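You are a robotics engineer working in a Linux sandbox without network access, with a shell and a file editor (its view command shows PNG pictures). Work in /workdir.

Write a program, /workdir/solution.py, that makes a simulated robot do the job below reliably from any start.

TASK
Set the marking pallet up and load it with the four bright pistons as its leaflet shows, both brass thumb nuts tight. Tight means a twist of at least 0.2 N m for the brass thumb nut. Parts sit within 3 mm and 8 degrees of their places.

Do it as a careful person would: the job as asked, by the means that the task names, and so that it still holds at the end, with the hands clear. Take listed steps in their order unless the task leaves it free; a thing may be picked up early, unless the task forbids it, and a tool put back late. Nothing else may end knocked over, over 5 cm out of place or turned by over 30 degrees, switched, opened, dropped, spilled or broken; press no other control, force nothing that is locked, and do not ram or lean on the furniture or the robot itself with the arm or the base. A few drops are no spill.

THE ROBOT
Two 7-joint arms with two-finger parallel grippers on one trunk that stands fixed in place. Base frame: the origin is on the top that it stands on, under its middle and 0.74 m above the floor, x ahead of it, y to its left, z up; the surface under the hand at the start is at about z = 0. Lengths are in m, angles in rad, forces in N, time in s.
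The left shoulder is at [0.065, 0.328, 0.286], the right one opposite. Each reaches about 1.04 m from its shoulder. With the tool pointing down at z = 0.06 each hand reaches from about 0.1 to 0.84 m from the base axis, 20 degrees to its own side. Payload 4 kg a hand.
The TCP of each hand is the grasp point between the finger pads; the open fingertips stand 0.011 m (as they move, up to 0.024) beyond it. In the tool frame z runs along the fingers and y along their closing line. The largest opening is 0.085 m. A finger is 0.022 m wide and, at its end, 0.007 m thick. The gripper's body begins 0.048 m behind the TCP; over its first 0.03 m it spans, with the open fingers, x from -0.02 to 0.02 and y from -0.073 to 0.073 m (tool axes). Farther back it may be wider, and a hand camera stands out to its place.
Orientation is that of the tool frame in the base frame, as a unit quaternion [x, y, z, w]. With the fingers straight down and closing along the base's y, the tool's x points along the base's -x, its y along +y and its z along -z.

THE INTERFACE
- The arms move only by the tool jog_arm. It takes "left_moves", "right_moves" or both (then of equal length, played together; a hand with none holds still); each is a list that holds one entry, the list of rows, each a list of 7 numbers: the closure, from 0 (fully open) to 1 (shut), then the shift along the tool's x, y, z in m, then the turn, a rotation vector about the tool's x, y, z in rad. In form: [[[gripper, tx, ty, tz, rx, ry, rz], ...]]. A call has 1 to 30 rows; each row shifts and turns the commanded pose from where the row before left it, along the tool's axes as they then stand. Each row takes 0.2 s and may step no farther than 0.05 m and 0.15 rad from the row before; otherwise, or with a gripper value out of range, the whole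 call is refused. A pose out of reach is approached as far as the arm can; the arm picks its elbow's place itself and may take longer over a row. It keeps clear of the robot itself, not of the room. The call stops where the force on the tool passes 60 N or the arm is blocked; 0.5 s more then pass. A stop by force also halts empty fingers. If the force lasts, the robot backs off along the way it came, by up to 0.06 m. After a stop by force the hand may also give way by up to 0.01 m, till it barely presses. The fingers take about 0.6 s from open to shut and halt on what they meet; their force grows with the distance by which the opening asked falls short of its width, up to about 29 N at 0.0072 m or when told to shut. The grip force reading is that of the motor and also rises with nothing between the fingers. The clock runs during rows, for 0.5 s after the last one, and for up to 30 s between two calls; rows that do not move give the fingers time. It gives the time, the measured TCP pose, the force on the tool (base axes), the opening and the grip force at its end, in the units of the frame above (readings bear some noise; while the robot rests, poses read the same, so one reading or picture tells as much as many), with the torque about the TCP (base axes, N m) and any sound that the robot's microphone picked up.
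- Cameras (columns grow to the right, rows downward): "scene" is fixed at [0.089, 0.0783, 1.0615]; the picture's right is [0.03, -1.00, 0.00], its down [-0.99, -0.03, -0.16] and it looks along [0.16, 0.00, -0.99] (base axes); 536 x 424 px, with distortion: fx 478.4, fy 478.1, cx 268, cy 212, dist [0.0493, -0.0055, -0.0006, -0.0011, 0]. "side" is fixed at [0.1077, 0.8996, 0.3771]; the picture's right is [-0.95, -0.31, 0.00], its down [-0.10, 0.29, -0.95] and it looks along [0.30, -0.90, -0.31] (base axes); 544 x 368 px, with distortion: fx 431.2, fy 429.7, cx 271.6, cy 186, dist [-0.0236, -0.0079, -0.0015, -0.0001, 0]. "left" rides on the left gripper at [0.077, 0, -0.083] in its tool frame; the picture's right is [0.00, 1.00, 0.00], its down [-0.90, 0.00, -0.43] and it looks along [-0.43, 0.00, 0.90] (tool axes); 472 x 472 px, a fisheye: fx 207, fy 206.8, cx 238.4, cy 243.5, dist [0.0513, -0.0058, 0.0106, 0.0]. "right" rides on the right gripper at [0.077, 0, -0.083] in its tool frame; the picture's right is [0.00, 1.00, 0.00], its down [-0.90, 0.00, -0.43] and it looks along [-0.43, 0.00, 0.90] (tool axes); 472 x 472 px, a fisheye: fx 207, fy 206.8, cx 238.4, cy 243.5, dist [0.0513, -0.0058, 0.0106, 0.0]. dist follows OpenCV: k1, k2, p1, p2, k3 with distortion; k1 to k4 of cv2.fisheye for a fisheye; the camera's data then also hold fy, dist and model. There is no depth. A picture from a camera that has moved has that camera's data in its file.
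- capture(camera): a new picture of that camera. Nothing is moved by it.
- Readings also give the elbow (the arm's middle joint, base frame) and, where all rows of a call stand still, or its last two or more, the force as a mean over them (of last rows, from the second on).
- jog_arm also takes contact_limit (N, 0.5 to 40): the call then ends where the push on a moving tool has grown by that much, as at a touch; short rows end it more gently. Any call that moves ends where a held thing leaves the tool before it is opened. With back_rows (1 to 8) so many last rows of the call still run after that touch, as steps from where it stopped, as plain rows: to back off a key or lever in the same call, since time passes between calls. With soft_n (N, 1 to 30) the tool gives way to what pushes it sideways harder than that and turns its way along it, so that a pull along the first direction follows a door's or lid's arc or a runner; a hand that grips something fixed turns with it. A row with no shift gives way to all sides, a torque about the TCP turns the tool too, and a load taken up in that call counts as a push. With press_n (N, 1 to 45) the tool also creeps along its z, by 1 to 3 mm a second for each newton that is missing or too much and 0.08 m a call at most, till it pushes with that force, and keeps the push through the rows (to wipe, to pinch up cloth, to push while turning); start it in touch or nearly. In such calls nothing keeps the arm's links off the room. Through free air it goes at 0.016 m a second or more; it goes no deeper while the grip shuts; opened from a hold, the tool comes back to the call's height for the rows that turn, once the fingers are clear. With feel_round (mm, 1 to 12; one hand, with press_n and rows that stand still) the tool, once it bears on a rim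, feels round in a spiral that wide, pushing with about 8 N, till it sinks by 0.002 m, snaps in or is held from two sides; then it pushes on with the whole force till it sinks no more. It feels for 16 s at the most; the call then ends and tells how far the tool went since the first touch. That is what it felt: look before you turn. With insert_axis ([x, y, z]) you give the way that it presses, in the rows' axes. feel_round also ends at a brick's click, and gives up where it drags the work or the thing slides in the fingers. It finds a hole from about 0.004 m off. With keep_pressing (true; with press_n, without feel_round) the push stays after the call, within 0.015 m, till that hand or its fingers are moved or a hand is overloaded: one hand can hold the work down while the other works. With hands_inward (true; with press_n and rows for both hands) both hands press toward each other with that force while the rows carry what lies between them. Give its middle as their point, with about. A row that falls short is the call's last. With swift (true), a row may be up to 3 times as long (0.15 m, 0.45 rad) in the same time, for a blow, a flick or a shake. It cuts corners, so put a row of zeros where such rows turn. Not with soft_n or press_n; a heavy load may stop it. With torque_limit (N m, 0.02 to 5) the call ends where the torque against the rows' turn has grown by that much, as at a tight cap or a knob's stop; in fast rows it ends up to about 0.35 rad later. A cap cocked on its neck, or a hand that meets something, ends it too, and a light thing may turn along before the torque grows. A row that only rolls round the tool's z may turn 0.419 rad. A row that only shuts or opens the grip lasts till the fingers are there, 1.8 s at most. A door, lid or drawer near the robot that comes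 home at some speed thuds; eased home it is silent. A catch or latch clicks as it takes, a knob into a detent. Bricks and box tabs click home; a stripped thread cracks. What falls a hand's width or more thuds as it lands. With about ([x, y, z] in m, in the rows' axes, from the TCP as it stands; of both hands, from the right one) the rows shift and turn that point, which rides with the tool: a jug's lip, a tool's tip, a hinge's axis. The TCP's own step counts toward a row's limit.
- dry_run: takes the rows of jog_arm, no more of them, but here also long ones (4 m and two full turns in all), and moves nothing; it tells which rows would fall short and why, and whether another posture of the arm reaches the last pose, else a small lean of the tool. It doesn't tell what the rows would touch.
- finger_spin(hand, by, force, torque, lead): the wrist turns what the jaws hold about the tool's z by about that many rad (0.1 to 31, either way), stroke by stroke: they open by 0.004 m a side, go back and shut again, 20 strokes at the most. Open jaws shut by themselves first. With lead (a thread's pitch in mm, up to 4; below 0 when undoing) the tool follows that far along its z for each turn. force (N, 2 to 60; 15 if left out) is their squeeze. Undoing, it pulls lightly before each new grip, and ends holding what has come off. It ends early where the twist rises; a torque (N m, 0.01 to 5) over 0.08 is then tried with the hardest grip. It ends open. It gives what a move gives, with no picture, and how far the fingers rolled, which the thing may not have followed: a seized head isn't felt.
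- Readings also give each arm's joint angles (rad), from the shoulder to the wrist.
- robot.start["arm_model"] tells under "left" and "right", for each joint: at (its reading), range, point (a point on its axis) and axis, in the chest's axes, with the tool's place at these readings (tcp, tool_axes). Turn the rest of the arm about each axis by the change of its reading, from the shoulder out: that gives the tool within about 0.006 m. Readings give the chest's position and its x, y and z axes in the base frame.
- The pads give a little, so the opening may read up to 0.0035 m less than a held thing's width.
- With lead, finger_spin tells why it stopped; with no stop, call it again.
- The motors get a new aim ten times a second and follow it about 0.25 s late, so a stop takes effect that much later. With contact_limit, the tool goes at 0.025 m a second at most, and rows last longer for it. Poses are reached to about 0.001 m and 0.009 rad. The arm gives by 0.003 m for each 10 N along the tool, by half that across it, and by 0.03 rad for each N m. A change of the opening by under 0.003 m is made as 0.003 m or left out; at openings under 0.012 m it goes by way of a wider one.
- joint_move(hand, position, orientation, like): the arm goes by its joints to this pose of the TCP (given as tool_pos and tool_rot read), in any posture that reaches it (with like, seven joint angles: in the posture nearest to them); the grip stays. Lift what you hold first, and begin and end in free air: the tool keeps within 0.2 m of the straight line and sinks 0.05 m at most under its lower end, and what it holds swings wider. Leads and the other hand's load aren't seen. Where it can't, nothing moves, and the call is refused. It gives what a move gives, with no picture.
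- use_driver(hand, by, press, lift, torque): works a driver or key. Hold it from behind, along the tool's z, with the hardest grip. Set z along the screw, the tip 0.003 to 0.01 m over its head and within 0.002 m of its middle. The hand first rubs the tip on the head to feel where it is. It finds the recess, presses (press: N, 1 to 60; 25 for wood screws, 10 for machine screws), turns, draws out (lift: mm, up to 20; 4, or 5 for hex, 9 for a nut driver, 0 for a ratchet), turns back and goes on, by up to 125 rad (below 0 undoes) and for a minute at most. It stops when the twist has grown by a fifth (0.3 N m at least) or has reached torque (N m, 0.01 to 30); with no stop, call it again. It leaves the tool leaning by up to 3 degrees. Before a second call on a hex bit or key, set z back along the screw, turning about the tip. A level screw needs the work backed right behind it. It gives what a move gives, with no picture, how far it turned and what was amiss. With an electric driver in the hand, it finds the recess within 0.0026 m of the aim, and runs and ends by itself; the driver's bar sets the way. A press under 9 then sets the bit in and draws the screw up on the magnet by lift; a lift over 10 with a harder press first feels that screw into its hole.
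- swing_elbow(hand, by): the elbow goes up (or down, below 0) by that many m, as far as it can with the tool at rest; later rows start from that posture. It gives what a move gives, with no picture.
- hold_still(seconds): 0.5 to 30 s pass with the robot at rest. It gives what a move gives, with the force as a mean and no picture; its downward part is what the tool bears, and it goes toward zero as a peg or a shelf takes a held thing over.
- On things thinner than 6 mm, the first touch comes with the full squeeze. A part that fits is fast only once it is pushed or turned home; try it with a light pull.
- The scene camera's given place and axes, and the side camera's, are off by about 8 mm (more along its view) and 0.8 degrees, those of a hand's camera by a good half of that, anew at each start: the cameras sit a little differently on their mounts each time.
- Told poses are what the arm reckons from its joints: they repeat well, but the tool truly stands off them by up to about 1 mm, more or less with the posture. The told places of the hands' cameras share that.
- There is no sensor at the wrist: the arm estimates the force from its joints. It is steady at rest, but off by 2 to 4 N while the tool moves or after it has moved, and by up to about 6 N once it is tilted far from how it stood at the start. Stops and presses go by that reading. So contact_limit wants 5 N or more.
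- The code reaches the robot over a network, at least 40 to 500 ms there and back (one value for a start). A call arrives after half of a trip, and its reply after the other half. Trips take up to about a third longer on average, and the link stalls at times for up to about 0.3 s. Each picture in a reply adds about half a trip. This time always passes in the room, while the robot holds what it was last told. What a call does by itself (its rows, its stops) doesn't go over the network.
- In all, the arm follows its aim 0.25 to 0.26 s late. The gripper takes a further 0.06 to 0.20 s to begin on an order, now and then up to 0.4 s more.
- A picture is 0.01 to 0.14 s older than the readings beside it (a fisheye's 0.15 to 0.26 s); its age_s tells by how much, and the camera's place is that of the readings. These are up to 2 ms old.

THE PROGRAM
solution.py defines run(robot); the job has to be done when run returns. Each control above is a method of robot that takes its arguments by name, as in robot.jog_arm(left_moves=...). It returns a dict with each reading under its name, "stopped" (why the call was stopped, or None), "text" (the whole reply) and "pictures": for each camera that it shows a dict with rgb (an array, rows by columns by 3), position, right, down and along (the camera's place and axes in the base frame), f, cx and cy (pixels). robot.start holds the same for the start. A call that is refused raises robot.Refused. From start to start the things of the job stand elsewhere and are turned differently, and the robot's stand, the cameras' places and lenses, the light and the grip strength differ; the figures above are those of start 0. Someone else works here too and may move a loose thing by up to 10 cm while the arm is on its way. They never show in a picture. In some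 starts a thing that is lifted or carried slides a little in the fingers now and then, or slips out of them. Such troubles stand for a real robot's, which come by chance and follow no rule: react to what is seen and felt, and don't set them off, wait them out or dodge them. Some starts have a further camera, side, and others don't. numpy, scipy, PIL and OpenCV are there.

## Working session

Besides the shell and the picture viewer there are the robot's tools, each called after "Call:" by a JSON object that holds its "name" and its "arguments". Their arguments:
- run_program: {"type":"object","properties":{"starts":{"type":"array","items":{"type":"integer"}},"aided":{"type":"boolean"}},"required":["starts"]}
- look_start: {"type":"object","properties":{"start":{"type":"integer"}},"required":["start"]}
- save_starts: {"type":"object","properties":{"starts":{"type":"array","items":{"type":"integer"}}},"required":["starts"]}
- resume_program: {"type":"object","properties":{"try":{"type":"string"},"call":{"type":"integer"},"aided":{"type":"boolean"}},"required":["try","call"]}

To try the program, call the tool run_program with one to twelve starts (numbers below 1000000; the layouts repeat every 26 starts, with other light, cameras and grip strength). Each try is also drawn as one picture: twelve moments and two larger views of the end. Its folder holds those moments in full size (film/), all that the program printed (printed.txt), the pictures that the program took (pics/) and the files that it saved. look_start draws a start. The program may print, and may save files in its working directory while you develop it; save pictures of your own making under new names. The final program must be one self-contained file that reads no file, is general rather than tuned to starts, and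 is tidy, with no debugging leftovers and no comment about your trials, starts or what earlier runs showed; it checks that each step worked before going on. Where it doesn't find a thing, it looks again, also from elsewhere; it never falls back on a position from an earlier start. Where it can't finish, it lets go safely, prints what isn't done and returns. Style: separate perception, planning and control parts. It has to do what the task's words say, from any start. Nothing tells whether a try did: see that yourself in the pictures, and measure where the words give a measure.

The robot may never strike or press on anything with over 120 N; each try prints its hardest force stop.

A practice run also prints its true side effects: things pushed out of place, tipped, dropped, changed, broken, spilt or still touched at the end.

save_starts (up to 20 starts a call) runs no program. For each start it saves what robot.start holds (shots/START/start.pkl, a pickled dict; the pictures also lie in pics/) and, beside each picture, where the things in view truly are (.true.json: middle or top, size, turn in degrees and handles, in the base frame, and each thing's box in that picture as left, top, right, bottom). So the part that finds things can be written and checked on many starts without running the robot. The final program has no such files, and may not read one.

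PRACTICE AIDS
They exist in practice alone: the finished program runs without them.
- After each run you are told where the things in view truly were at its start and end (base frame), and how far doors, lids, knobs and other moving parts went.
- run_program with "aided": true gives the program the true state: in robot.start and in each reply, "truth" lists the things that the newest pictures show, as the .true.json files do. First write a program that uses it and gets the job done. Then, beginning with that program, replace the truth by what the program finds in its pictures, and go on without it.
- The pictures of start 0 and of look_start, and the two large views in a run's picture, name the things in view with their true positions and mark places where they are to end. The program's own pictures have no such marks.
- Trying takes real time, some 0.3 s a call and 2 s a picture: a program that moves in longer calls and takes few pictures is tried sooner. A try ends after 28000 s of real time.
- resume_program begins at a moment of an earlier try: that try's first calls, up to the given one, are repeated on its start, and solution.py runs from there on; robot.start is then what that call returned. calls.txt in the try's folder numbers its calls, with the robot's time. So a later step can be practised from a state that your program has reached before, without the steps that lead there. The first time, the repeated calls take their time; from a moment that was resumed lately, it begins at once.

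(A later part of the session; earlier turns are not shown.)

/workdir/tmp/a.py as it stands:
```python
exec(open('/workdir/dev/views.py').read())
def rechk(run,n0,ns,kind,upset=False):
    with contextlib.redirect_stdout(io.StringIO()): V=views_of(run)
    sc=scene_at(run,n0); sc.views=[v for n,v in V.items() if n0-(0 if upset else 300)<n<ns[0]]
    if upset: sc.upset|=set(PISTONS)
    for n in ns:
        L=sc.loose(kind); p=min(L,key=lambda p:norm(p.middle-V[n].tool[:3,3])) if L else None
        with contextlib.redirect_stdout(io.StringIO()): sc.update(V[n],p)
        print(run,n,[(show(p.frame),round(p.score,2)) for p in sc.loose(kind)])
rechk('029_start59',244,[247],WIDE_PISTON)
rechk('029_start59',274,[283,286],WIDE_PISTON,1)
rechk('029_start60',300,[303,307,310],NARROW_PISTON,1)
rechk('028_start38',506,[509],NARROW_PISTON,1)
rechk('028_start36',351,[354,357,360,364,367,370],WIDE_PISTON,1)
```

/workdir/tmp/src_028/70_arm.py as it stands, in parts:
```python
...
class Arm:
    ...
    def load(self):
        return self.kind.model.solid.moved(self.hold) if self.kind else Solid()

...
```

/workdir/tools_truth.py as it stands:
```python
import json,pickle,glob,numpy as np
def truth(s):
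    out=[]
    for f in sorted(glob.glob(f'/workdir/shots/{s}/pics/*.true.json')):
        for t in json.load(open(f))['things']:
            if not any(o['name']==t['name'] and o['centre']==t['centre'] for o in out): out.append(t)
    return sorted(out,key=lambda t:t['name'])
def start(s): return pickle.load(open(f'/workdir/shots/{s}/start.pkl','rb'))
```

```bash
cd /workdir && cat src/58_scene.py
```

```text
class Scene:
    """What is known of the bench, kept up to date from the hands' pictures."""

    def __init__(self):
        self.views, self.parts, self.leaflets = [], [], []
        self.pallet = self.kit = self.bench_end = self.changed = None
        self.clutter, self.ground = Solid(), Ground()
        self.leads, self.upset, self.epoch = [], {PIN}, 0

    def read_layout(self, views):
        """Finds the things that stay where they are; what a picture doesn't show is kept."""
        if self.pallet is None:
            fits = [find_pallet(view) for view in views]
            fit = max(fits, key=lambda f: f.support * min(1, f.counts[0] / 400))
            if fit.support < 0.6 or fit.counts[0] < 300:
                return
            self.pallet = levelled(fit.frame)
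        kit = find_kit(views, self.pallet)
        self.kit = self.kit if kit is None else kit
        self.leaflets = find_leaflets(views) or self.leaflets
        beyond = (self.pallet if self.kit is None else self.kit)[1, 3] + 0.08
        self.bench_end = find_bench_end(views, beyond) or self.bench_end or beyond

    def middle(self):
        """The middle of the work place."""
        return np.mean([frame[:3, 3] for _, frame in self.boards()], axis=0)

    def expect_change(self, point, kind):
        """Notes that things near a point may no longer lie as they were seen, and that a kind may have fallen."""
        self.changed, self.epoch, self.leads = np.array(point) * [1, 1, 0], len(self.views), []
        self.upset.add(kind)

    def boards(self):
        return [(model, frame) for model, frame in ((PALLET, self.pallet), (KIT, self.kit)) if frame is not None]

    def furniture(self):
        things = self.boards() + [(LEAFLET, frame) for frame in self.leaflets]
        return joined(model.solid.moved(frame) for model, frame in things)

    def room(self):
        """The bench top, the wall behind the leaflets, and the space past the bench's end behind the arm."""
        wall = min([frame[0, 3] for frame in self.leaflets], default=0.55) / MM + 190
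        return (block((-1500, 1500), (-2000, 2000), (-200, 0)) + block((wall, 1500), (-2000, 2000), (0, 2000))
                + block((-900, 50), (self.bench_end / MM, 2000), (0, 2000)) + self.stands())

    def stands(self):
        return joined(LEAFLET_STAND.moved(frame) for frame in self.leaflets)

    def obstacles(self, but=None):
        return self.room() + self.furniture() + self.clutter + self.solids(but)

    def solids(self, but=None):
        return joined(part.solid for part in self.parts if part is not but)

    def sight(self, view, but=None):
        """A picture with all that may hide something in it."""
        return view, view.blockers + self.furniture().grown(-0.7 * MM) + self.solids(but).grown(-0.3 * MM)

    def levels_under(self, view, ray, but=None):
        """The heights of the tops on which a thing along this ray may stand; the mask plate has holes."""
        plates = [(model.blob.moved(frame), 0.03) for model, frame in self.boards()]
        plates += [(part.solid[1:], np.inf) for part in self.parts if part.kind is MASK and part is not but]
        levels = [0.0]
        for plate, margin in plates:
            centre, axes, half = plate.centre[0], plate.axes[0], plate.half[0]
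            point = view.eye + ray * (centre[2] + half[2] + 0.02 - view.eye[2]) / ray[2]
            inside = np.min((half - np.abs((point - centre) @ axes))[:2])
            if inside > -0.015:
                levels = [centre[2] + half[2]] + levels * int(inside < margin)
        return levels

    def loose(self, kind):
        return [part for part in self.parts if part.kind is kind and part.goal is None]

    def missing(self, kind):
        return sum(part.kind is kind and part.trusted for part in self.parts) < len(kind.goals)

    def hints(self, kinds, near):
        """Points worth a close look for some kinds, the best first, each with the doubtful part there, if any."""
        colours = {kind.model.colour for kind in kinds}
        hints = [(part.score, part.kind.model.colour, part.middle, part)
                 for part in self.parts if part.kind in kinds and not part.trusted]
        hints += [(LIKELY, colour, point, None) for colour, point in self.leads if colour in colours]
        hints = [(score - 0.3 * norm(point - near), *rest, point, part) for score, *rest, point, part in hints]
        return [(point, part) for worth, colour, point, part in sorted(hints, key=lambda hint: -hint[0])
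                if worth > LIKELY or colour in BRIGHT]

    def open_goals(self, kind):
        return [goal for goal in kind.goals if all(part.goal is not goal for part in self.parts)]

    def next_kind(self):
        """The kind of the leaflet's first step that is still to do."""
        return next((kind for kind in STEPS if self.open_goals(kind)), None)

    def claim_goal(self, part, least=LIKELY):
        """Counts a part as seated if it is seen in one of its open places; a pin has to pass through a tab too."""
        for goal in self.open_goals(part.kind):
            distance, angle = part.kind.mismatch(part.frame, self.pallet @ goal)
            if (part.score > least and distance < 0.0025 and angle < 0.12
                    and (part.kind is not PIN or norm(self.tab_offset(goal)) < 0.005)):
                part.goal = goal

    def notice_seated(self, part, least=LIKELY):
        """Counts a part that shows in its place as seated; a nut counts only once it is felt to be tight."""
        if part.kind is not NUT:
            self.claim_goal(part, least)

    def stud_under(self, part):
        """The place of the stud on which a nut sits that is still to be tightened, if it does."""
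        for goal in self.open_goals(NUT) if part.kind is NUT and not part.fallen else ():
            offset = (part.frame - self.pallet @ goal)[:3, 3]
            if norm(offset[:2]) < 0.008 and offset[2] > -0.004:
                return goal
        return None

    def strays(self):
        """Loose parts that lie on the pallet."""
        plate = PALLET.solid[:1].moved(self.pallet)
        return [part for part in self.parts if part.goal is None and part.score > LIKELY
                and plate.distance(part.middle * [1, 1, 0] + 0.01 * Z) < 0.002]

    def witnesses(self, part, view):
        """The sharpest earlier pictures that show a place from other sides than this one does."""
        point, chosen = part.middle, [view]
        earlier = [v for v in self.views[part.since:] if v is not view and v.pixel_size(point) < 2.2 * MM]
        for other in sorted(earlier[-40:], key=lambda v: v.pixel_size(point)):
            if (all(unit(point - other.eye) @ unit(point - v.eye) < 0.97 for v in chosen)
                    and other.sees(point) and other.blockers.entry(other.eye, point) > 1):
                chosen.append(other)
        return chosen[1:3]

    def refine(self, part, view, known=None):
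        """A part fitted to a picture, and to earlier ones as far as they agree."""
        kind, model = part.kind, part.model
        reaches = (9, 6) * (model in kind.looks[:1]) + (4, 3, 2, 1.5)
        sights = [self.sight(v, known) for v in [view] + self.witnesses(part, view)]
        frame = part.frame
        fit = fit_edges(model, frame, sights[:1], part.spread, reaches)
        if fit.supports[0] > 0.35 and len(sights) > 1:
            joint = fit_edges(model, fit.frame if part.spread is STEADY else frame, sights, part.spread, reaches)
            if joint.supports[0] > fit.supports[0] - 0.08:
                fit = joint
        strain = 0.0
        if part.spread is STEADY:
            middle = apply(fit.frame, model.middle)
            strain = 0.3 * ramp(abs(middle[2] - part.middle[2]), 0.003, 0.007)
            fit.frame = turned(fit.frame, swing(fit.frame[:3, :3] @ frame[2, :3], Z), middle)
            fit.frame[2, 3] = frame[2, 3]
        elif fit.supports[0] > 0.35:
            fit = self.rested(model, fit, sights[:len(fit.supports)], known)
        agreeing = sum(max(0, support - 0.4) for support in fit.supports[1:])
        score = fit.supports[0] + 0.15 * agreeing + 0.03 * (part.spread is STEADY) - strain
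        if kind in PISTONS:
            score = piston_score(kind, fit.frame, sights, score)
        if kind is SLEEVE:
            outline, _ = match_outlines(view, model, fit.frame[None], sights[0][1], self.lookalikes("dark", known))
            score *= ramp(outline[0], 0.15, 0.6)
        if tilt_of(fit.frame) > FALLEN:
            score -= 0.2 * ramp(abs(self.clearance(model, fit.frame, known)), 0.003, 0.01)
        return Part(kind, fit.frame, part.spread, score, part.since, view.pixel_size(part.middle), None, fit.counts[0])

    def orient(self, part, view, known=None):
        """Settles what a part's outline leaves open: where a piston's bore points, which end of the key is its top."""
        model, point = part.kind.model, part.middle
        if part.kind is KEY and part.fallen and label_contrast(part.frame, view) < 0:
            part.frame = turned(part.frame, turn(part.frame[:3, 1], np.pi), point)
        if part.kind in PISTONS and not part.fallen:
            views = [v for v in self.views[part.since:] if v.sees(point) and v.blockers.entry(v.eye, point) > 1]
            views.sort(key=lambda v: -norm(np.cross(unit(v.eye - point), part.frame[:3, 2])) / v.pixel_size(point))
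            sights = [self.sight(v, known) for v in views[:8]]
            sights = [s for s in sights if fit_edges(model, part.frame, [s], STEADY, ()).support > 0.4]
            angle, part.bore = bore_angle(part.kind, part.frame, sights)
            part.frame = part.frame @ flat_pose(0, 0, 0, angle * (part.bore > 0))

    def clearance(self, model, frame, known):
        """How far a thing in this pose would float over all that could bear it, or else sink into it."""
        firm = joined(p.solid for p in self.parts if (p.goal is not None or p.kind is MASK) and p is not known)
        return (self.room() + self.furniture() + firm).distance(apply(frame, model.hull)).min()

    def rested(self, model, fit, sights, known):
        """A fit slid along the line of sight till it touches what lies under it, if the pictures agree."""
        view = sights[0][0]
        ray = unit(apply(fit.frame, model.middle) - view.eye)
        lowest = apply(fit.frame, model.hull)[:, 2].min()
        drop = min((level - lowest for level in self.levels_under(view, ray, known)), key=abs)
        again = fit_edges(model, shifted(fit.frame, ray * drop / ray[2]), sights, (3, 3, 0.2, 1.5, 1.5, 5), (2, 1.5))
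        return again if again.support > fit.support - 0.04 else fit

    def seats_near(self, kind, view, ray):
        """The open places of a kind that lie along a ray."""
        frames = [self.pallet @ goal for goal in self.open_goals(kind)]
        return [frame for frame in frames
                if norm(np.cross(apply(frame, kind.model.middle) - view.eye, ray)) < kind.model.blob_radius]

    def guesses(self, kind, tilts, view, ray, known):
        """Poses of a kind, at some tilts, whose outlines match what is seen along a ray."""
        fallen, (_, blockers) = tilts[0] > 0, self.sight(view, known)
        model, turns = kind.look(math.radians(tilts[0])), resting_turns(kind, tilts)
        levels = self.levels_under(view, ray, known)
        frames = np.concatenate([resting_poses(model, turns, view, ray, level) for level in levels])
        matches = match_outlines(view, model, frames, blockers, self.lookalikes(model.colour, known))
        seats = self.seats_near(kind, view, ray) if kind is self.next_kind() and not fallen else []
        return best_outlines(kind, *matches, 10 if fallen else 4) + [(SURE, frame) for frame in seats]

    def identify(self, view, ray, colour, known=None, tracked=None):
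        """The part of this colour that best explains what is seen along a ray, if any does.

        Of two poses that fit alike, the one that accounts for more edges is the better. A kind that
        nothing has upset is taken to be fallen only if it fits much better so.
        """
        kinds = [kind for kind in STEPS if kind.model.colour == colour and self.open_goals(kind)]
        found, since = [tracked] * bool(tracked), known.since if known else self.epoch
        for tilts, kind in sorted(((t, kind) for kind in kinds for t in kind.attitudes), key=lambda pair: pair[0]):
            fallen = tilts[0] > 0
            if fallen and kind not in self.upset and any(part.score > CERTAIN for part in found):
                continue
            for i, (outline, frame) in enumerate(self.guesses(kind, tilts, view, ray, known)):
                rests = np.abs(frame[2, :3]).max() > 0.999 or kind.is_round
                for spread in [STEADY] * int(rests) + [LEANING] * int(not rests or fallen and i < 2):
                    part = self.refine(Part(kind, frame, spread, since=since), view, known)
                    part.score = 0.75 * part.score + 0.25 * outline - fallen * (0.03 if kind in self.upset else 0.1)
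                    found.append(part)
        found = [part for part in found if part.score > LIKELY]
        return max(found, default=None, key=lambda part: part.score * (
            1 + part.edges / max(other.edges for other in found if other.kind is part.kind)))

    def lookalikes(self, colour, but=None):
        """Known things that show the same colour."""
        solid = joined(part.solid for part in self.parts if part is not but and part.kind.model.colour == colour)
        if colour in SEATS:
            solid += joined(rod(41, (0, 1), x, y) for x, y in SEATS[colour]).moved(self.pallet)
        return solid

    def unexplained(self, view, colour, but=None):
        """Rays through the middles of the patches of a colour that nothing known accounts for."""
        mask = (view.layer(colour) * view.unblocked() > 0.5).astype(np.uint8)
        rays = view.rays(np.stack([columns, rows], axis=-1))
        spots = view.eye + rays * (-view.eye[2] / np.minimum(rays[:, 2:], -0.3))
        beyond = 0.0 if colour == "dark" else 0.06
        keep = (rays[:, 2] < -0.3) & (spots[:, 1] < self.bench_end + beyond)
        keep &= (spots[:, 0] > -0.04 - 2 * beyond) & (spots[:, 0] < 0.8)
        hiding = self.lookalikes(colour, but) + self.stands()
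        hiding += self.furniture() if colour == "silver" else Solid()
        if colour == "dark":
            hiding += joined(solid.moved(frame) for model, frame in self.boards() for _, solid in model.paints[1:])
            hiding += joined(part.solid for part in self.loose(MASK))
        keep[keep] = np.isinf(hiding.grown(2 * MM).entry(view.eye, spots[keep]))
        mask[rows[~keep], columns[~keep]] = 0
        _, _, stats, centres = cv2.connectedComponentsWithStats(mask)
        radii = [kind.model.blob_radius for kind in STEPS if kind.model.colour == colour]
        found = []
        for area, ray in zip(stats[1:, cv2.CC_STAT_AREA], view.rays(centres[1:])):
            grain = view.pixel_size(view.eye + ray * (0.02 - view.eye[2]) / ray[2])
            if grain < 2.4 * MM and 0.4 * min(radii) < grain * math.sqrt(area) < 2.6 * max(radii):
                found.append(ray)
        return found

    def in_sight(self, view, part):
        _, blockers = self.sight(view, part)
        points = apply(part.frame, part.model.blob.grown(-MM).hull().reshape(-1, 3))
        points = points[points[:, 2] >= np.median(points[:, 2]) - MM]
        clear = view.sample(view.unblocked(), view.project(points)) > 0.99
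        return np.mean(clear & (blockers.entry(view.eye, points) > 1)) > 0.75

    def update(self, view, focus=None, enough=np.inf):
        """Checks the loose parts in a new picture and looks for missing ones.

        The part in focus is identified afresh, unless it fits well enough where it was.
        """
        self.views.append(view)
        for part in [p for p in self.parts if p.goal is None]:
            if part is focus:
                self.recheck(part, view, enough, False)
            elif view.pixel_size(part.middle) < max(MM, 0.8 * part.grain) and self.in_sight(view, part):
                self.recheck(part, view, CERTAIN if part.spread is STEADY else np.inf, part.score > SURE)
        self.find_missing(view)
        fixed = self.furniture() + self.stands()
        self.ground.note(view, fixed + joined(part.solid for part in self.parts if part.trusted))
        self.clutter = self.ground.clutter(self.bench_end, fixed + self.solids())

    def find_missing(self, view):
        """Adds the missing parts that a picture shows; a bright patch that matches none is kept as a lead."""
        self.leads = [(colour, point) for colour, point in self.leads if self.solids().distance(point) > 0.015]
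        for colour in dict.fromkeys(kind.model.colour for kind in STEPS if self.missing(kind)):
            for ray in self.unexplained(view, colour):
                part = self.identify(view, ray, colour)
                if part and (self.solids() + self.stands()).distance(part.middle) > 2 * MM:
                    self.orient(part, view)
                    self.parts.append(part)
                    self.notice_seated(part)
                elif not part and colour in BRIGHT:
                    self.leads.append((colour, view.eye + ray * (0.02 - view.eye[2]) / ray[2]))
        self.parts = [part for part in self.parts if part.trusted or self.missing(part.kind)]

    def recheck(self, part, view, enough, spared):
        """Fits a part anew; one that isn't confirmed is forgotten, or only doubted if it is to be spared."""
        seen = self.refine(part, view, part)
        if seen.score < enough:
            colour, ray = part.kind.model.colour, unit(part.middle - view.eye)
            if seen.score < SURE:
                patches = [other for other in self.unexplained(view, colour, part)
                           if norm(np.cross(other, part.middle - view.eye)) < 0.025]
                ray = max(patches, key=ray.dot, default=ray)
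            seen = self.identify(view, ray, colour, part, seen) or seen
        if seen.score > LIKELY:
            self.orient(seen, view, part)
            vars(part).update(vars(seen))
            self.notice_seated(part)
        elif spared:
            part.score = SURE
        else:
            self.parts.remove(part)

    def check_seated(self, views):
        """Forgets the seated parts that these pictures should show in their places and don't."""
        for part in [p for p in self.parts if p.goal is not None]:
            sights = [self.sight(view, part) for view in views if self.in_sight(view, part)]
            if sights:
                fits = [fit_edges(part.kind.model, shifted(part.frame, lift * MM * Z), sights, SEATED, (4, 3, 2, 1.5))
                        for lift in (0, 5, 10)]
                best = max(fits, key=lambda fit: fit.support + 0.08 * (fit is fits[0]))
                distance, _ = part.kind.mismatch(best.frame, self.pallet @ part.goal)
                if max(best.supports) < DOUBTFUL or distance > 0.003 and best.support > FAIR:
                    self.parts.remove(part)

    def fit_loaded_pallet(self, view, frame, reaches):
        seated = joined(part.solid for part in self.parts if part.goal is not None)
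        loose = joined(part.solid for part in self.parts if part.goal is None)
        blockers = view.blockers + (loose + seated.moved(frame @ inverse(self.pallet))).grown(0.5 * MM)
        return fit_edges(PALLET, frame, [(view, blockers)], (4, 4, 0.4, 0.1, 0.1, 2), reaches)

    def follow_pallet(self, view):
        """Fits the pallet in a new picture, and tells whether it was found.

        Small differences are mostly the arm's own errors and count only in part.
        """
        fit = self.fit_loaded_pallet(view, self.pallet, (3, 2, 1.5, 1.5))
        if fit.counts[0] < 60:
            return True
        if fit.support < SURE:
            anew = levelled(find_pallet(view).frame)
            anew = anew @ flat_pose(0, 0, 0, np.pi * (anew[:, 0] @ self.pallet[:, 0] < 0))
            fits = [self.fit_loaded_pallet(view, frame, (6, 4, 3, 2, 1.5)) for frame in (self.pallet, anew)]
            fit = max([fit] + [f for f in fits if f.counts[0] > 60], key=lambda f: f.support)
        if fit.support < SURE:
            return False
        distance, _ = gap(fit.frame, self.pallet)
        moved = distance > MM and fit.support > max(0.75, self.fit_loaded_pallet(view, self.pallet, ()).support + 0.15)
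        self.set_pallet(between(self.pallet, fit.frame, 1.0 if moved else 0.4 * min(1, MM / distance)))
        return True

    def set_pallet(self, frame):
        frame = levelled(frame)
        for part in self.parts:
            if part.goal is not None:
                part.frame = frame @ inverse(self.pallet) @ part.frame
        self.pallet = frame

    @staticmethod
    def find_held(view, kind, grip, tool, hold):
        """Where a held part sits in the tool's axes; it may have slid down or swung between the pads."""
        sights, fits, pivot = [(view, view.blockers)], [], apply(hold, grip.centre)
        axes, lean = swing(tool[:3, 2], -Z) @ tool[:3, :3], np.pi - tilt_of(tool)
        for swung in (0, -7, 7, -16, 16, -28, 28):
            guess = tool @ turned(hold, turn(Y, math.radians(swung)), pivot)
            spread = (0.35 + lean, 0.5, 1.5, 0.3, 3 if swung else 0.7, 1.5)
            for slid in (0, 3, 6, 10):
                fit = fit_edges(kind.model, shifted(guess, -slid * MM * Z), sights, spread, (4, 3, 2, 1.5), axes)
                if not fits or fit.support > 0.7 or not swung and fit.support > FAIR:
                    fits.append((fit.support - 0.05 * bool(slid) - 0.08 * bool(swung), fit))
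            best = max(fits, key=lambda option: option[0])[1]
            if best.support > (CERTAIN if swung else LIKELY):
                break
        return Fit(inverse(tool) @ best.frame, best.supports, best.counts)

    def find_seated(self, view, kind, frame, known=None):
        """A part at the pose in which it was put down; a piston hardly stands out against the pallet."""
        fit = fit_edges(kind.model, frame, [self.sight(view, known)], SEATED, (3, 2, 1.5))
        score, spread = fit.support + 0.12 * (kind in PISTONS), STEADY if tilt_of(frame) < 0.1 else LEANING
        return Part(kind, fit.frame, spread, score, len(self.views), view.pixel_size(frame[:3, 3]))

    def spigot_at(self, goal):
        """The seated spigot whose tab belongs over one of the pins' places."""
        spigots = [part for part in self.parts if part.kind in SPIGOTS and part.goal is not None]
        return next((part for part in spigots if norm((part.goal - goal)[:2, 3]) < 0.05), None)

    def tab_offset(self, goal):
        """How far the hole in a spigot's tab is from the pallet's hole under a pin's place."""
        spigot = self.spigot_at(goal)
        if spigot is None:
            return np.ones(3)
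        return (apply(spigot.frame, np.array(TAB_HOLE) * MM) - apply(self.pallet, goal[:3, 3])) * [1, 1, 0]

    def follow_tab(self, view, goal):
        """Fits the turn of the spigot at a pin's place, which is free till it is pinned."""
        part = self.spigot_at(goal)
        seat, sights = self.pallet @ part.goal, [self.sight(view, part)]
        guesses = [part.kind.twin(seat, part.frame, True), *(seat @ pose(matrix=turn(Z, np.radians(range(-35, 36, 7)))))]
        fits = [fit_edges(part.kind.model, guess, sights, (0.3, 0.3, 0.2, 0.1, 0.1, 4), (4, 3, 2, 1.5))
                for guess in guesses]
        best = max(fits, key=lambda fit: fit.support + 0.04 * (fit is fits[0]))
        if best.support > LIKELY:
            part.frame = best.frame
```

```bash
cd /workdir && sed -i '1a views_of("029_start59") if False else load_code("/workdir/runs/029_start59",True)' tmp/a.py && export OMP_NUM_THREADS=1 OPENBLAS_NUM_THREADS=1 && time python3 tmp/a.py 2>&1 | tail -30; cat tmp/t.py
```

```text
029_start59 247 [('(96.9 25.0 0.0) yaw -6.6 tilt 0.0', np.float64(0.99))]
029_start59 283 [('(441.0 129.4 26.3) yaw 0.9 tilt 90.8', np.float64(1.18))]
029_start59 286 [('(440.9 129.3 26.4) yaw 0.8 tilt 90.7', np.float64(1.12))]
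029_start60 303 [('(284.9 181.6 21.7) yaw -157.0 tilt 90.0', np.float64(0.99))]
029_start60 307 [('(285.3 181.6 21.7) yaw -157.1 tilt 90.0', np.float64(1.02))]
029_start60 310 [('(285.5 181.7 21.7) yaw -156.9 tilt 90.0', np.float64(1.1))]
028_start38 509 [('(44.4 57.3 38.9) yaw 175.8 tilt 180.0', np.float64(0.81))]
028_start36 354 [('(150.1 183.7 -0.0) yaw -2.3 tilt 0.0', np.float64(0.94)), ('(196.3 -112.1 45.9) yaw -178.2 tilt 180.0', np.float64(0.79))]
028_start36 357 [('(150.1 183.7 -0.0) yaw -2.3 tilt 0.0', np.float64(0.94)), ('(196.3 -112.3 45.9) yaw -158.7 tilt 180.0', np.float64(0.95)), ('(344.6 -265.0 45.9) yaw -0.9 tilt 180.0', np.float64(0.62))]
028_start36 360 [('(150.1 183.7 -0.0) yaw -2.3 tilt 0.0', np.float64(0.94)), ('(196.3 -112.3 45.9) yaw -158.7 tilt 180.0', np.float64(0.95))]
028_start36 364 [('(149.9 183.5 -0.0) yaw -1.2 tilt 0.0', np.float64(1.03)), ('(196.3 -112.3 45.9) yaw -158.7 tilt 180.0', np.float64(0.95))]
028_start36 367 [('(149.9 183.4 -0.0) yaw -0.1 tilt 0.0', np.float64(1.09)), ('(196.3 -112.3 45.9) yaw -158.7 tilt 180.0', np.float64(0.95)), ('(305.9 -263.2 -0.0) yaw 2.5 tilt 0.0', np.float64(0.58))]
028_start36 370 [('(149.9 183.4 -0.0) yaw -0.1 tilt 0.0', np.float64(1.09)), ('(196.6 -112.4 45.9) yaw -170.2 tilt 180.0', np.float64(1.07))]
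exec(open('/workdir/dev/views.py').read())
for name,n0,P in (('028_start34',115,(266,-69)),):
    V=views_of(name); sc=scene_at(name,n0); sc.upset|=set(PISTONS); top=np.array([*P,46])*MM; S=[]
    near=[n for n,v in V.items() if v.pixel_size(top)<1.5e-3 and v.sees(top) and v.blockers.entry(v.eye,top)>1]
    for n in near[::max(1,len(near)//25)]:
        v=V[n]; sc.views.append(v); p=sc.identify(v,unit(top-v.eye),'silver')
        S.append('-' if p is None or norm(p.middle[:2]-top[:2])>.04 else '%d:t%.0f s%.2f g%.1f%s'%(n,np.degrees(tilt_of(p.frame)),p.score,p.grain*1e3,' TRUSTED'*bool(p.trusted)))
    print(name,*S,flush=True)
real	0m55.993s
user	0m54.759s
sys	0m0.612s
```

```bash
cd /workdir && export OMP_NUM_THREADS=1 OPENBLAS_NUM_THREADS=1 && ls runs | tail -20; python3 - <<'E'
import json,glob
for f in glob.glob('shots/10/pics/*scene*.true.json'):
    for t in json.load(open(f)):
        print(t if not isinstance(t,dict) else {k:t[k] for k in t if k in('name','middle','top','size')})
E
ls runs/028_start36; grep -n "wide" runs/028_start36/printed.txt | head -30; time python3 tmp/t.py
```

```text
023_start2
023_start25
023_start5
023_start9
024_start9
025_start0
025_start1
025_start3
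025_start7
026_start7
027_start1
028_start34
028_start36
028_start37
028_start38
029_start52
029_start53
029_start55
029_start59
029_start60
time_s
things
calls.txt
film
film.png
log_00.pkl
log_01.pkl
log_02.pkl
log_03.pkl
log_04.pkl
log_05.pkl
log_06.pkl
log_07.pkl
log_08.pkl
log_09.pkl
log_10.pkl
log_11.pkl
pics
printed.txt
solution.py
state_037.pkl
state_049.pkl
state_072.pkl
state_080.pkl
state_1026.pkl
state_1032.pkl
state_109.pkl
state_1105.pkl
state_1125.pkl
state_1199.pkl
state_120.pkl
state_1279.pkl
state_1298.pkl
state_1310.pkl
state_1334.pkl
state_1358.pkl
state_1384.pkl
state_1395.pkl
state_1427.pkl
state_143.pkl
state_1438.pkl
state_1463.pkl
state_1532.pkl
state_1544.pkl
state_1610.pkl
state_1634.pkl
state_1665.pkl
state_1675.pkl
state_1685.pkl
state_169.pkl
state_1695.pkl
state_1705.pkl
state_1715.pkl
state_1725.pkl
state_1735.pkl
state_1745.pkl
state_1755.pkl
state_180.pkl
state_203.pkl
state_215.pkl
state_238.pkl
state_260.pkl
state_280.pkl
state_306.pkl
state_339.pkl
state_351.pkl
state_390.pkl
state_403.pkl
state_464.pkl
state_534.pkl
state_601.pkl
state_663.pkl
state_730.pkl
state_791.pkl
state_871.pkl
25:     + wide piston (149.4 182.7 -0.0) yaw -4.0 tilt 0.0 sc 0.83 gr 2.11 S bore 0.1
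61:     + wide piston (205.3 29.2 -0.0) yaw -16.1 tilt 0.0 sc 0.93 gr 2.03 S bore 2.3
79:     wide piston (148.8 183.0 -0.0) yaw -2.1 tilt 0.0 sc 0.90 gr 1.34 S bore 0.4
80:     wide piston (205.3 29.2 -0.0) yaw -16.1 tilt 0.0 sc 0.93 gr 2.03 S bore 2.3
552:== STATE 339 wide piston
553:== PICK wide piston (205.3 29.2 -0.0) yaw -16.1 tilt 0.0 sc 0.93 gr 2.03 S bore 2.3 left cost 0.6 pitch 8 grip 0 goal 0.7s
558:     focus wide piston (206.1 29.7 -0.0) yaw -16.1 tilt 0.0 sc 1.04 gr 0.81 S bore 5.8 d [0.6 0.7 0. ] r [-0.   0.  -0.1]
562:     focus wide piston (206.0 29.5 -0.0) yaw -16.1 tilt 0.0 sc 0.93 gr 0.52 S bore 7.1 d [ 0.  -0.3  0. ] r [-0.   0.   0.1]
566:== DROP wide piston (205.7 32.3 93.2) yaw -21.2 tilt 4.1
569:the wide piston slipped out of the fingers
570:== STATE 351 wide piston
577:     + wide piston (344.6 -265.0 -0.0) yaw 0.5 tilt 0.0 sc 0.73 gr 1.67 S bore 0.0
582:     - wide piston (344.6 -265.0 -0.0) yaw 0.5 tilt 0.0 sc 0.73 gr 1.67 S bore 0.0
583:     focus wide piston (344.6 -265.0 -0.0) yaw 0.5 tilt 0.0 sc 0.73 gr 1.67 S bore 0.0 d [0. 0. 0.] r [0. 0. 0.]
593:     + wide piston (196.4 -112.7 0.0) yaw 0.9 tilt 0.0 sc 0.62 gr 1.34 S bore -0.5
598:     focus wide piston (196.7 -112.4 0.0) yaw 0.2 tilt 0.0 sc 0.91 gr 0.80 S bore -0.6 d [0.3 0.3 0. ] r [ 0.   0.  -0.7]
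599:== PICK wide piston (149.7 183.4 -0.0) yaw 1.0 tilt 0.0 sc 1.09 gr 1.07 S bore 3.0 left cost 1.4 pitch 15 grip 0 goal 1.2s
603:     focus wide piston (149.7 183.6 -0.0) yaw -1.3 tilt 0.0 sc 1.11 gr 0.81 S bore 6.0 d [0.  0.1 0. ] r [-0.   0.  -2.3]
607:     focus wide piston (149.7 183.6 -0.0) yaw -1.2 tilt 0.0 sc 0.95 gr 0.53 S bore 6.7 d [0. 0. 0.] r [-0.   0.   0.1]
626:     seated wide piston (416.3 312.9 23.9) yaw 87.1 tilt 0.6 sc 0.75 gr 0.87 S bore 0.0 vs release d [-0.1  0.1 -0.1] r [ 0.3  0.5 -0. ] vs goal d [-0.1  0.1 -0.1] r [ 0.3  0.5 -0. ]
629:== STATE 390 wide piston
634:     focus wide piston (196.6 -112.3 0.0) yaw -0.3 tilt 0.0 sc 0.75 gr 0.94 S bore -0.7 d [-0.1  0.1 -0. ] r [ 0.  -0.  -0.5]
638:     focus wide piston (196.8 -112.4 0.0) yaw 0.7 tilt 0.0 sc 0.87 gr 0.95 S bore -1.6 d [ 0.2 -0.1  0. ] r [ 0. -0.  1.]
642:     focus wide piston (196.7 -112.4 0.0) yaw 1.2 tilt 0.0 sc 0.79 gr 0.95 S bore -2.3 d [-0.  0.  0.] r [ 0.  -0.   0.5]
646:     - wide piston (196.7 -112.4 0.0) yaw 1.2 tilt 0.0 sc 0.79 gr 0.95 S bore -2.3
647:     focus wide piston (196.7 -112.4 0.0) yaw 1.2 tilt 0.0 sc 0.79 gr 0.95 S bore -2.3 d [0. 0. 0.] r [0. 0. 0.]
649:== STATE 403 wide piston
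695:     + wide piston (196.7 -112.3 0.0) yaw 2.7 tilt 0.0 sc 0.57 gr 1.60 S bore -2.5
696:     + wide piston (336.1 -247.8 -0.0) yaw 44.0 tilt 0.0 sc 0.69 gr 2.07 S bore 0.5
708:     + wide piston (-63.9 312.7 52.2) yaw 3.6 tilt 143.7 sc 0.55 gr 2.09 L bore 0.0
028_start34 - - - - - - - - 410:t135 s0.62 g1.6 - - - - - - - - - - - - - - - - - - - - -
real	0m17.973s
user	0m17.311s
sys	0m0.392s
```

```bash
cd /workdir && export OMP_NUM_THREADS=1 OPENBLAS_NUM_THREADS=1 && cat dev/resurvey.py; (python3 dev/resurvey.py 029_start52 029_start53 029_start55 028_start34 > tmp/r1 2>&1 &  python3 dev/resurvey.py 029_start59 029_start60 028_start36 028_start37 028_start38 > tmp/r2 2>&1; wait); tail -n 60 tmp/r1 | cut -c1-160
```

```text
"""python3 dev/resurvey.py run...: feeds the survey's pictures of a run to the current perception"""
import sys; exec(open('/workdir/dev/views.py').read())
from tools_truth import truth
for run_ in sys.argv[1:]:
    with contextlib.redirect_stdout(io.StringIO()):
        V=views_of(run_); d='/workdir/runs/'+run_
        n0=int(sorted(glob.glob(d+'/state_*.pkl'))[0][-7:-4]); old=scene_at(run_,n0)
        log=load_log(d); st=decode(log[0][2])
        class R: start=st
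        rig=Rig(R); first=[rig.view(p) for p in st['pictures'].values()]
        sc=Scene(); t=time.process_time(); sc.read_layout(first); sc.pallet=old.pallet
        vs=[v for n,v in V.items() if n<=n0]
        sc.read_layout(first+vs[:5])
        for v in vs: sc.update(v)
    print(run_,len(vs),'views %.0f s'%(time.process_time()-t),'kit',show(sc.kit),'missing',[k.name for k in STEPS if sc.missing(k)],'leads',[(c,p.round(3)) for c,p in sc.leads])
    compare(sc.parts,truth(int(run_.split('start')[1])%26))
   thumb nut      (471.1 372.7 20.0) yaw 0.1 tilt 0.0 sc 0.90 gr 1.29 S 
   wide piston    (208.7 -114.9 -0.0) yaw 12.0 tilt 0.0 sc 0.95 gr 1.22 S err [-0.3 -0.9 -0. ] yaw 1.0 tilt 0.0 BORE 0.02
   wide piston    (148.6 -11.1 -0.0) yaw -9.8 tilt 0.0 sc 1.00 gr 1.35 S err [-0.4 -0.1 -0. ] yaw -1.8 tilt 0.0 BORE 0.82
029_start53 10 views 22 s kit (377.4 484.7 20.0) yaw 89.4 tilt 0.0 missing [] leads []
   blue spigot    (339.5 450.0 20.0) yaw -0.5 tilt 0.0 sc 0.85 gr 0.93 S err [ 0.4 -0.1 -0. ] yaw 0.5 tilt 0.0
   blue spigot    (183.9 596.7 9.9) yaw -69.5 tilt 1.8 sc 0.82 gr 1.55 L err [ 0.5 -0.4  0. ] yaw 0.5 tilt 1.8
   index pin      (189.1 392.3 16.0) yaw 0.1 tilt 0.0 sc 1.05 gr 0.99 S err [ 0.1 -0.7 -0.1] yaw 0.0 tilt 0.0
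   index pin      (147.1 310.0 16.0) yaw -0.0 tilt 0.0 sc 0.94 gr 1.30 S err [ 0.1 -1.  -0.1] yaw 0.0 tilt 0.0
   index pin      (488.6 348.3 16.0) yaw -0.3 tilt 0.0 sc 1.00 gr 1.08 S err [-0.4 -0.7 -0.1] yaw 0.0 tilt 0.0
   index pin      (569.2 568.8 16.0) yaw -0.2 tilt 0.0 sc 0.82 gr 1.39 S err [-0.8 -1.2 -0.1] yaw 0.0 tilt 0.0
   key            (474.1 429.4 20.0) yaw 86.7 tilt 0.0 sc 0.88 gr 1.22 S 
   mask plate     (456.9 22.4 0.0) yaw 90.0 tilt 0.0 sc 1.03 gr 1.49 S err [-0.1  0.4 -0.5] yaw -0.0 tilt 0.0
   narrow piston  (145.0 164.0 -0.0) yaw -0.2 tilt 0.0 sc 0.95 gr 1.27 S err [-0.  -0.  -0.5] yaw -41.2 tilt 0.0 BORE 0.00
   narrow piston  (171.7 -51.8 0.0) yaw -7.7 tilt 0.0 sc 1.01 gr 1.32 S err [-0.3  0.2 -0.5] yaw 0.3 tilt 0.0 BORE 1.46
   red spigot     (269.6 450.9 20.0) yaw -0.7 tilt 0.0 sc 0.93 gr 0.85 S err [ 0.5 -0.4 -0.5] yaw 0.3 tilt 0.0
   red spigot     (148.8 504.6 10.6) yaw -33.4 tilt 11.9 sc 0.94 gr 1.53 L err [-0.   0.2 -0.1] yaw -0.4 tilt -0.1
   spacer sleeve  (452.9 508.2 20.0) yaw -2.8 tilt 0.0 sc 1.02 gr 1.17 S err [-0.1  0.2  0.3] yaw 0.0 tilt 0.0
   spacer sleeve  (453.5 555.9 20.0) yaw 0.5 tilt 0.0 sc 0.95 gr 1.22 S err [-0.5 -0.1  0.3] yaw 0.0 tilt 0.0
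   thumb nut      (500.5 499.4 20.0) yaw -0.3 tilt 0.0 sc 1.00 gr 1.23 S 
   thumb nut      (501.3 555.2 20.0) yaw -0.1 tilt 0.0 sc 0.86 gr 1.28 S 
   wide piston    (229.7 47.4 -0.0) yaw -45.1 tilt 0.0 sc 1.02 gr 1.41 S err [-0.3  0.4 -0. ] yaw 0.9 tilt 0.0 BORE 0.62
   wide piston    (101.7 37.9 -0.0) yaw 81.9 tilt 0.0 sc 0.88 gr 1.16 S err [ 0.7 -0.1 -0. ] yaw 3.9 tilt 0.0 BORE 0.10
029_start55 7 views 15 s kit (312.1 850.3 20.0) yaw 87.5 tilt 0.0 missing [] leads []
   blue spigot    (272.2 815.9 20.0) yaw -3.0 tilt 0.0 sc 0.95 gr 1.43 S err [-1.4 -0.3 -0. ] yaw -0.0 tilt 0.0
   blue spigot    (206.9 916.1 20.0) yaw -3.0 tilt 0.0 sc 0.95 gr 1.62 S err [-1.8 -1.1 -0. ] yaw -0.0 tilt 0.0
   index pin      (125.9 702.4 16.0) yaw -0.2 tilt 0.0 sc 1.02 gr 1.24 S err [-2.1  0.4 -0.1] yaw 0.0 tilt 0.0
   index pin      (136.3 958.6 16.0) yaw 0.0 tilt 0.0 sc 1.03 gr 1.48 S err [ 0.3 -1.4 -0.1] yaw 0.0 tilt 0.0
   index pin      (558.5 881.4 16.0) yaw 0.1 tilt 0.0 sc 0.83 gr 1.47 S err [-1.5 -0.6 -0.1] yaw 0.0 tilt 0.0
   index pin      (37.1 846.9 16.0) yaw 0.1 tilt 0.0 sc 0.84 gr 1.61 S err [ 1.1 -0.1 -0.1] yaw 0.0 tilt 0.0
   key            (406.4 791.5 20.0) yaw 87.8 tilt 0.0 sc 0.91 gr 1.22 S 
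   mask plate     (325.5 369.7 -0.0) yaw -3.2 tilt 0.0 sc 0.96 gr 1.33 S err [-0.5  0.7 -0.5] yaw -0.2 tilt 0.0
   narrow piston  (124.5 422.2 -0.0) yaw 5.9 tilt 0.0 sc 0.98 gr 1.24 S err [-0.5 -0.8 -0.5] yaw -1.1 tilt 0.0 BORE 0.01
   narrow piston  (111.1 513.2 0.0) yaw -35.9 tilt 0.0 sc 1.05 gr 1.14 S err [-0.9 -0.8 -0.5] yaw 2.1 tilt 0.0 BORE 1.22
   red spigot     (94.5 825.7 11.1) yaw 10.9 tilt 13.0 sc 0.93 gr 1.45 L err [-0.4 -0.2  0.1] yaw -0.1 tilt 1.0
   red spigot     (277.3 912.3 20.4) yaw 0.2 tilt 5.0 sc 0.83 gr 1.37 L err [ 0. -0.  1.] yaw 3.2 tilt 5.0
   spacer sleeve  (387.7 869.9 20.0) yaw -0.7 tilt 0.0 sc 1.01 gr 1.16 S err [-1.3 -0.1  0.3] yaw 0.0 tilt 0.0
   spacer sleeve  (390.4 917.6 20.0) yaw 0.4 tilt 0.0 sc 0.95 gr 1.19 S err [-0.6 -0.4  0.3] yaw 0.0 tilt 0.0
   thumb nut      (435.3 858.9 20.0) yaw -0.0 tilt 0.0 sc 0.92 gr 1.23 S 
   thumb nut      (438.1 914.4 20.0) yaw 0.2 tilt 0.0 sc 0.87 gr 1.27 S 
   wide piston    (116.6 621.2 -0.0) yaw -72.7 tilt 0.0 sc 0.95 gr 1.12 S err [-0.4 -0.8 -0. ] yaw -0.7 tilt 0.0 BORE 0.64
   wide piston    (161.1 270.8 -0.0) yaw -86.0 tilt 0.0 sc 0.86 gr 1.48 S err [-0.9 -1.2 -0. ] yaw 9.0 tilt 0.0 BORE 0.03
028_start34 8 views 13 s kit (363.6 598.9 20.0) yaw 90.0 tilt 0.0 missing [] leads []
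   blue spigot    (325.8 563.2 20.9) yaw -0.3 tilt 0.4 sc 0.93 gr 1.33 L err [0.8 0.  0.8] yaw -0.3 tilt 0.4
   blue spigot    (224.0 707.2 13.3) yaw 83.0 tilt 32.5 sc 0.91 gr 1.44 L err [ 1.  -0.3 -0. ] yaw 2.0 tilt 2.5
   index pin      (197.0 408.9 16.0) yaw -0.4 tilt 0.0 sc 1.03 gr 1.25 S err [ 0.   0.9 -0.1] yaw 0.0 tilt 0.0
   index pin      (157.7 622.4 16.0) yaw 1.5 tilt 0.0 sc 1.13 gr 0.90 S err [ 0.7  0.4 -0.1] yaw 0.0 tilt 0.0
   index pin      (492.6 404.7 16.0) yaw -0.2 tilt 0.0 sc 1.06 gr 1.04 S err [ 0.6 -0.3 -0.1] yaw 0.0 tilt 0.0
   index pin      (627.6 630.6 16.0) yaw 0.1 tilt 0.0 sc 0.91 gr 1.48 S err [ 0.6 -0.4 -0.1] yaw 0.0 tilt 0.0
   key            (460.7 543.6 20.0) yaw 89.0 tilt 0.0 sc 0.97 gr 1.19 S 
   mask plate     (412.2 58.9 0.0) yaw 88.3 tilt 0.0 sc 0.94 gr 1.76 S err [-0.8  0.9 -0.5] yaw 0.3 tilt 0.0
   narrow piston  (199.3 144.0 -0.0) yaw -38.0 tilt 0.0 sc 0.99 gr 1.30 S err [ 0.3  1.  -0.5] yaw -1.0 tilt 0.0 BORE 1.26
   narrow piston  (294.1 169.0 -0.0) yaw -0.0 tilt 0.0 sc 1.05 gr 1.20 S err [ 0.1  0.  -0.5] yaw -85.0 tilt 0.0 BORE -0.00
   red spigot     (81.6 559.8 10.9) yaw -111.8 tilt 11.5 sc 0.93 gr 0.79 L err [0.8 0.8 0.3] yaw 0.2 tilt -0.5
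   red spigot     (362.2 725.0 11.0) yaw -75.2 tilt 12.3 sc 0.91 gr 1.46 L err [0.6 0.8 0.2] yaw 0.8 tilt 0.3
   spacer sleeve  (438.7 622.4 20.0) yaw -0.0 tilt 0.0 sc 1.13 gr 1.12 S err [0.7 0.4 0.3] yaw 0.0 tilt 0.0
   spacer sleeve  (438.9 670.1 20.0) yaw -0.1 tilt 0.0 sc 1.07 gr 1.16 S err [0.9 0.1 0.3] yaw 0.0 tilt 0.0
   thumb nut      (486.0 614.2 20.0) yaw -0.3 tilt 0.0 sc 0.99 gr 1.20 S 
   thumb nut      (487.2 670.0 20.0) yaw -0.2 tilt 0.0 sc 0.96 gr 1.24 S 
   wide piston    (155.7 348.2 -0.0) yaw -38.0 tilt 0.0 sc 0.90 gr 1.88 S err [ 0.7  0.2 -0. ] yaw -6.0 tilt 0.0 BORE 0.04
   wide piston    (108.0 230.2 0.0) yaw 0.0 tilt 0.0 sc 0.94 gr 1.29 S err [0.  0.2 0. ] yaw -12.0 tilt 0.0 BORE 0.00
```

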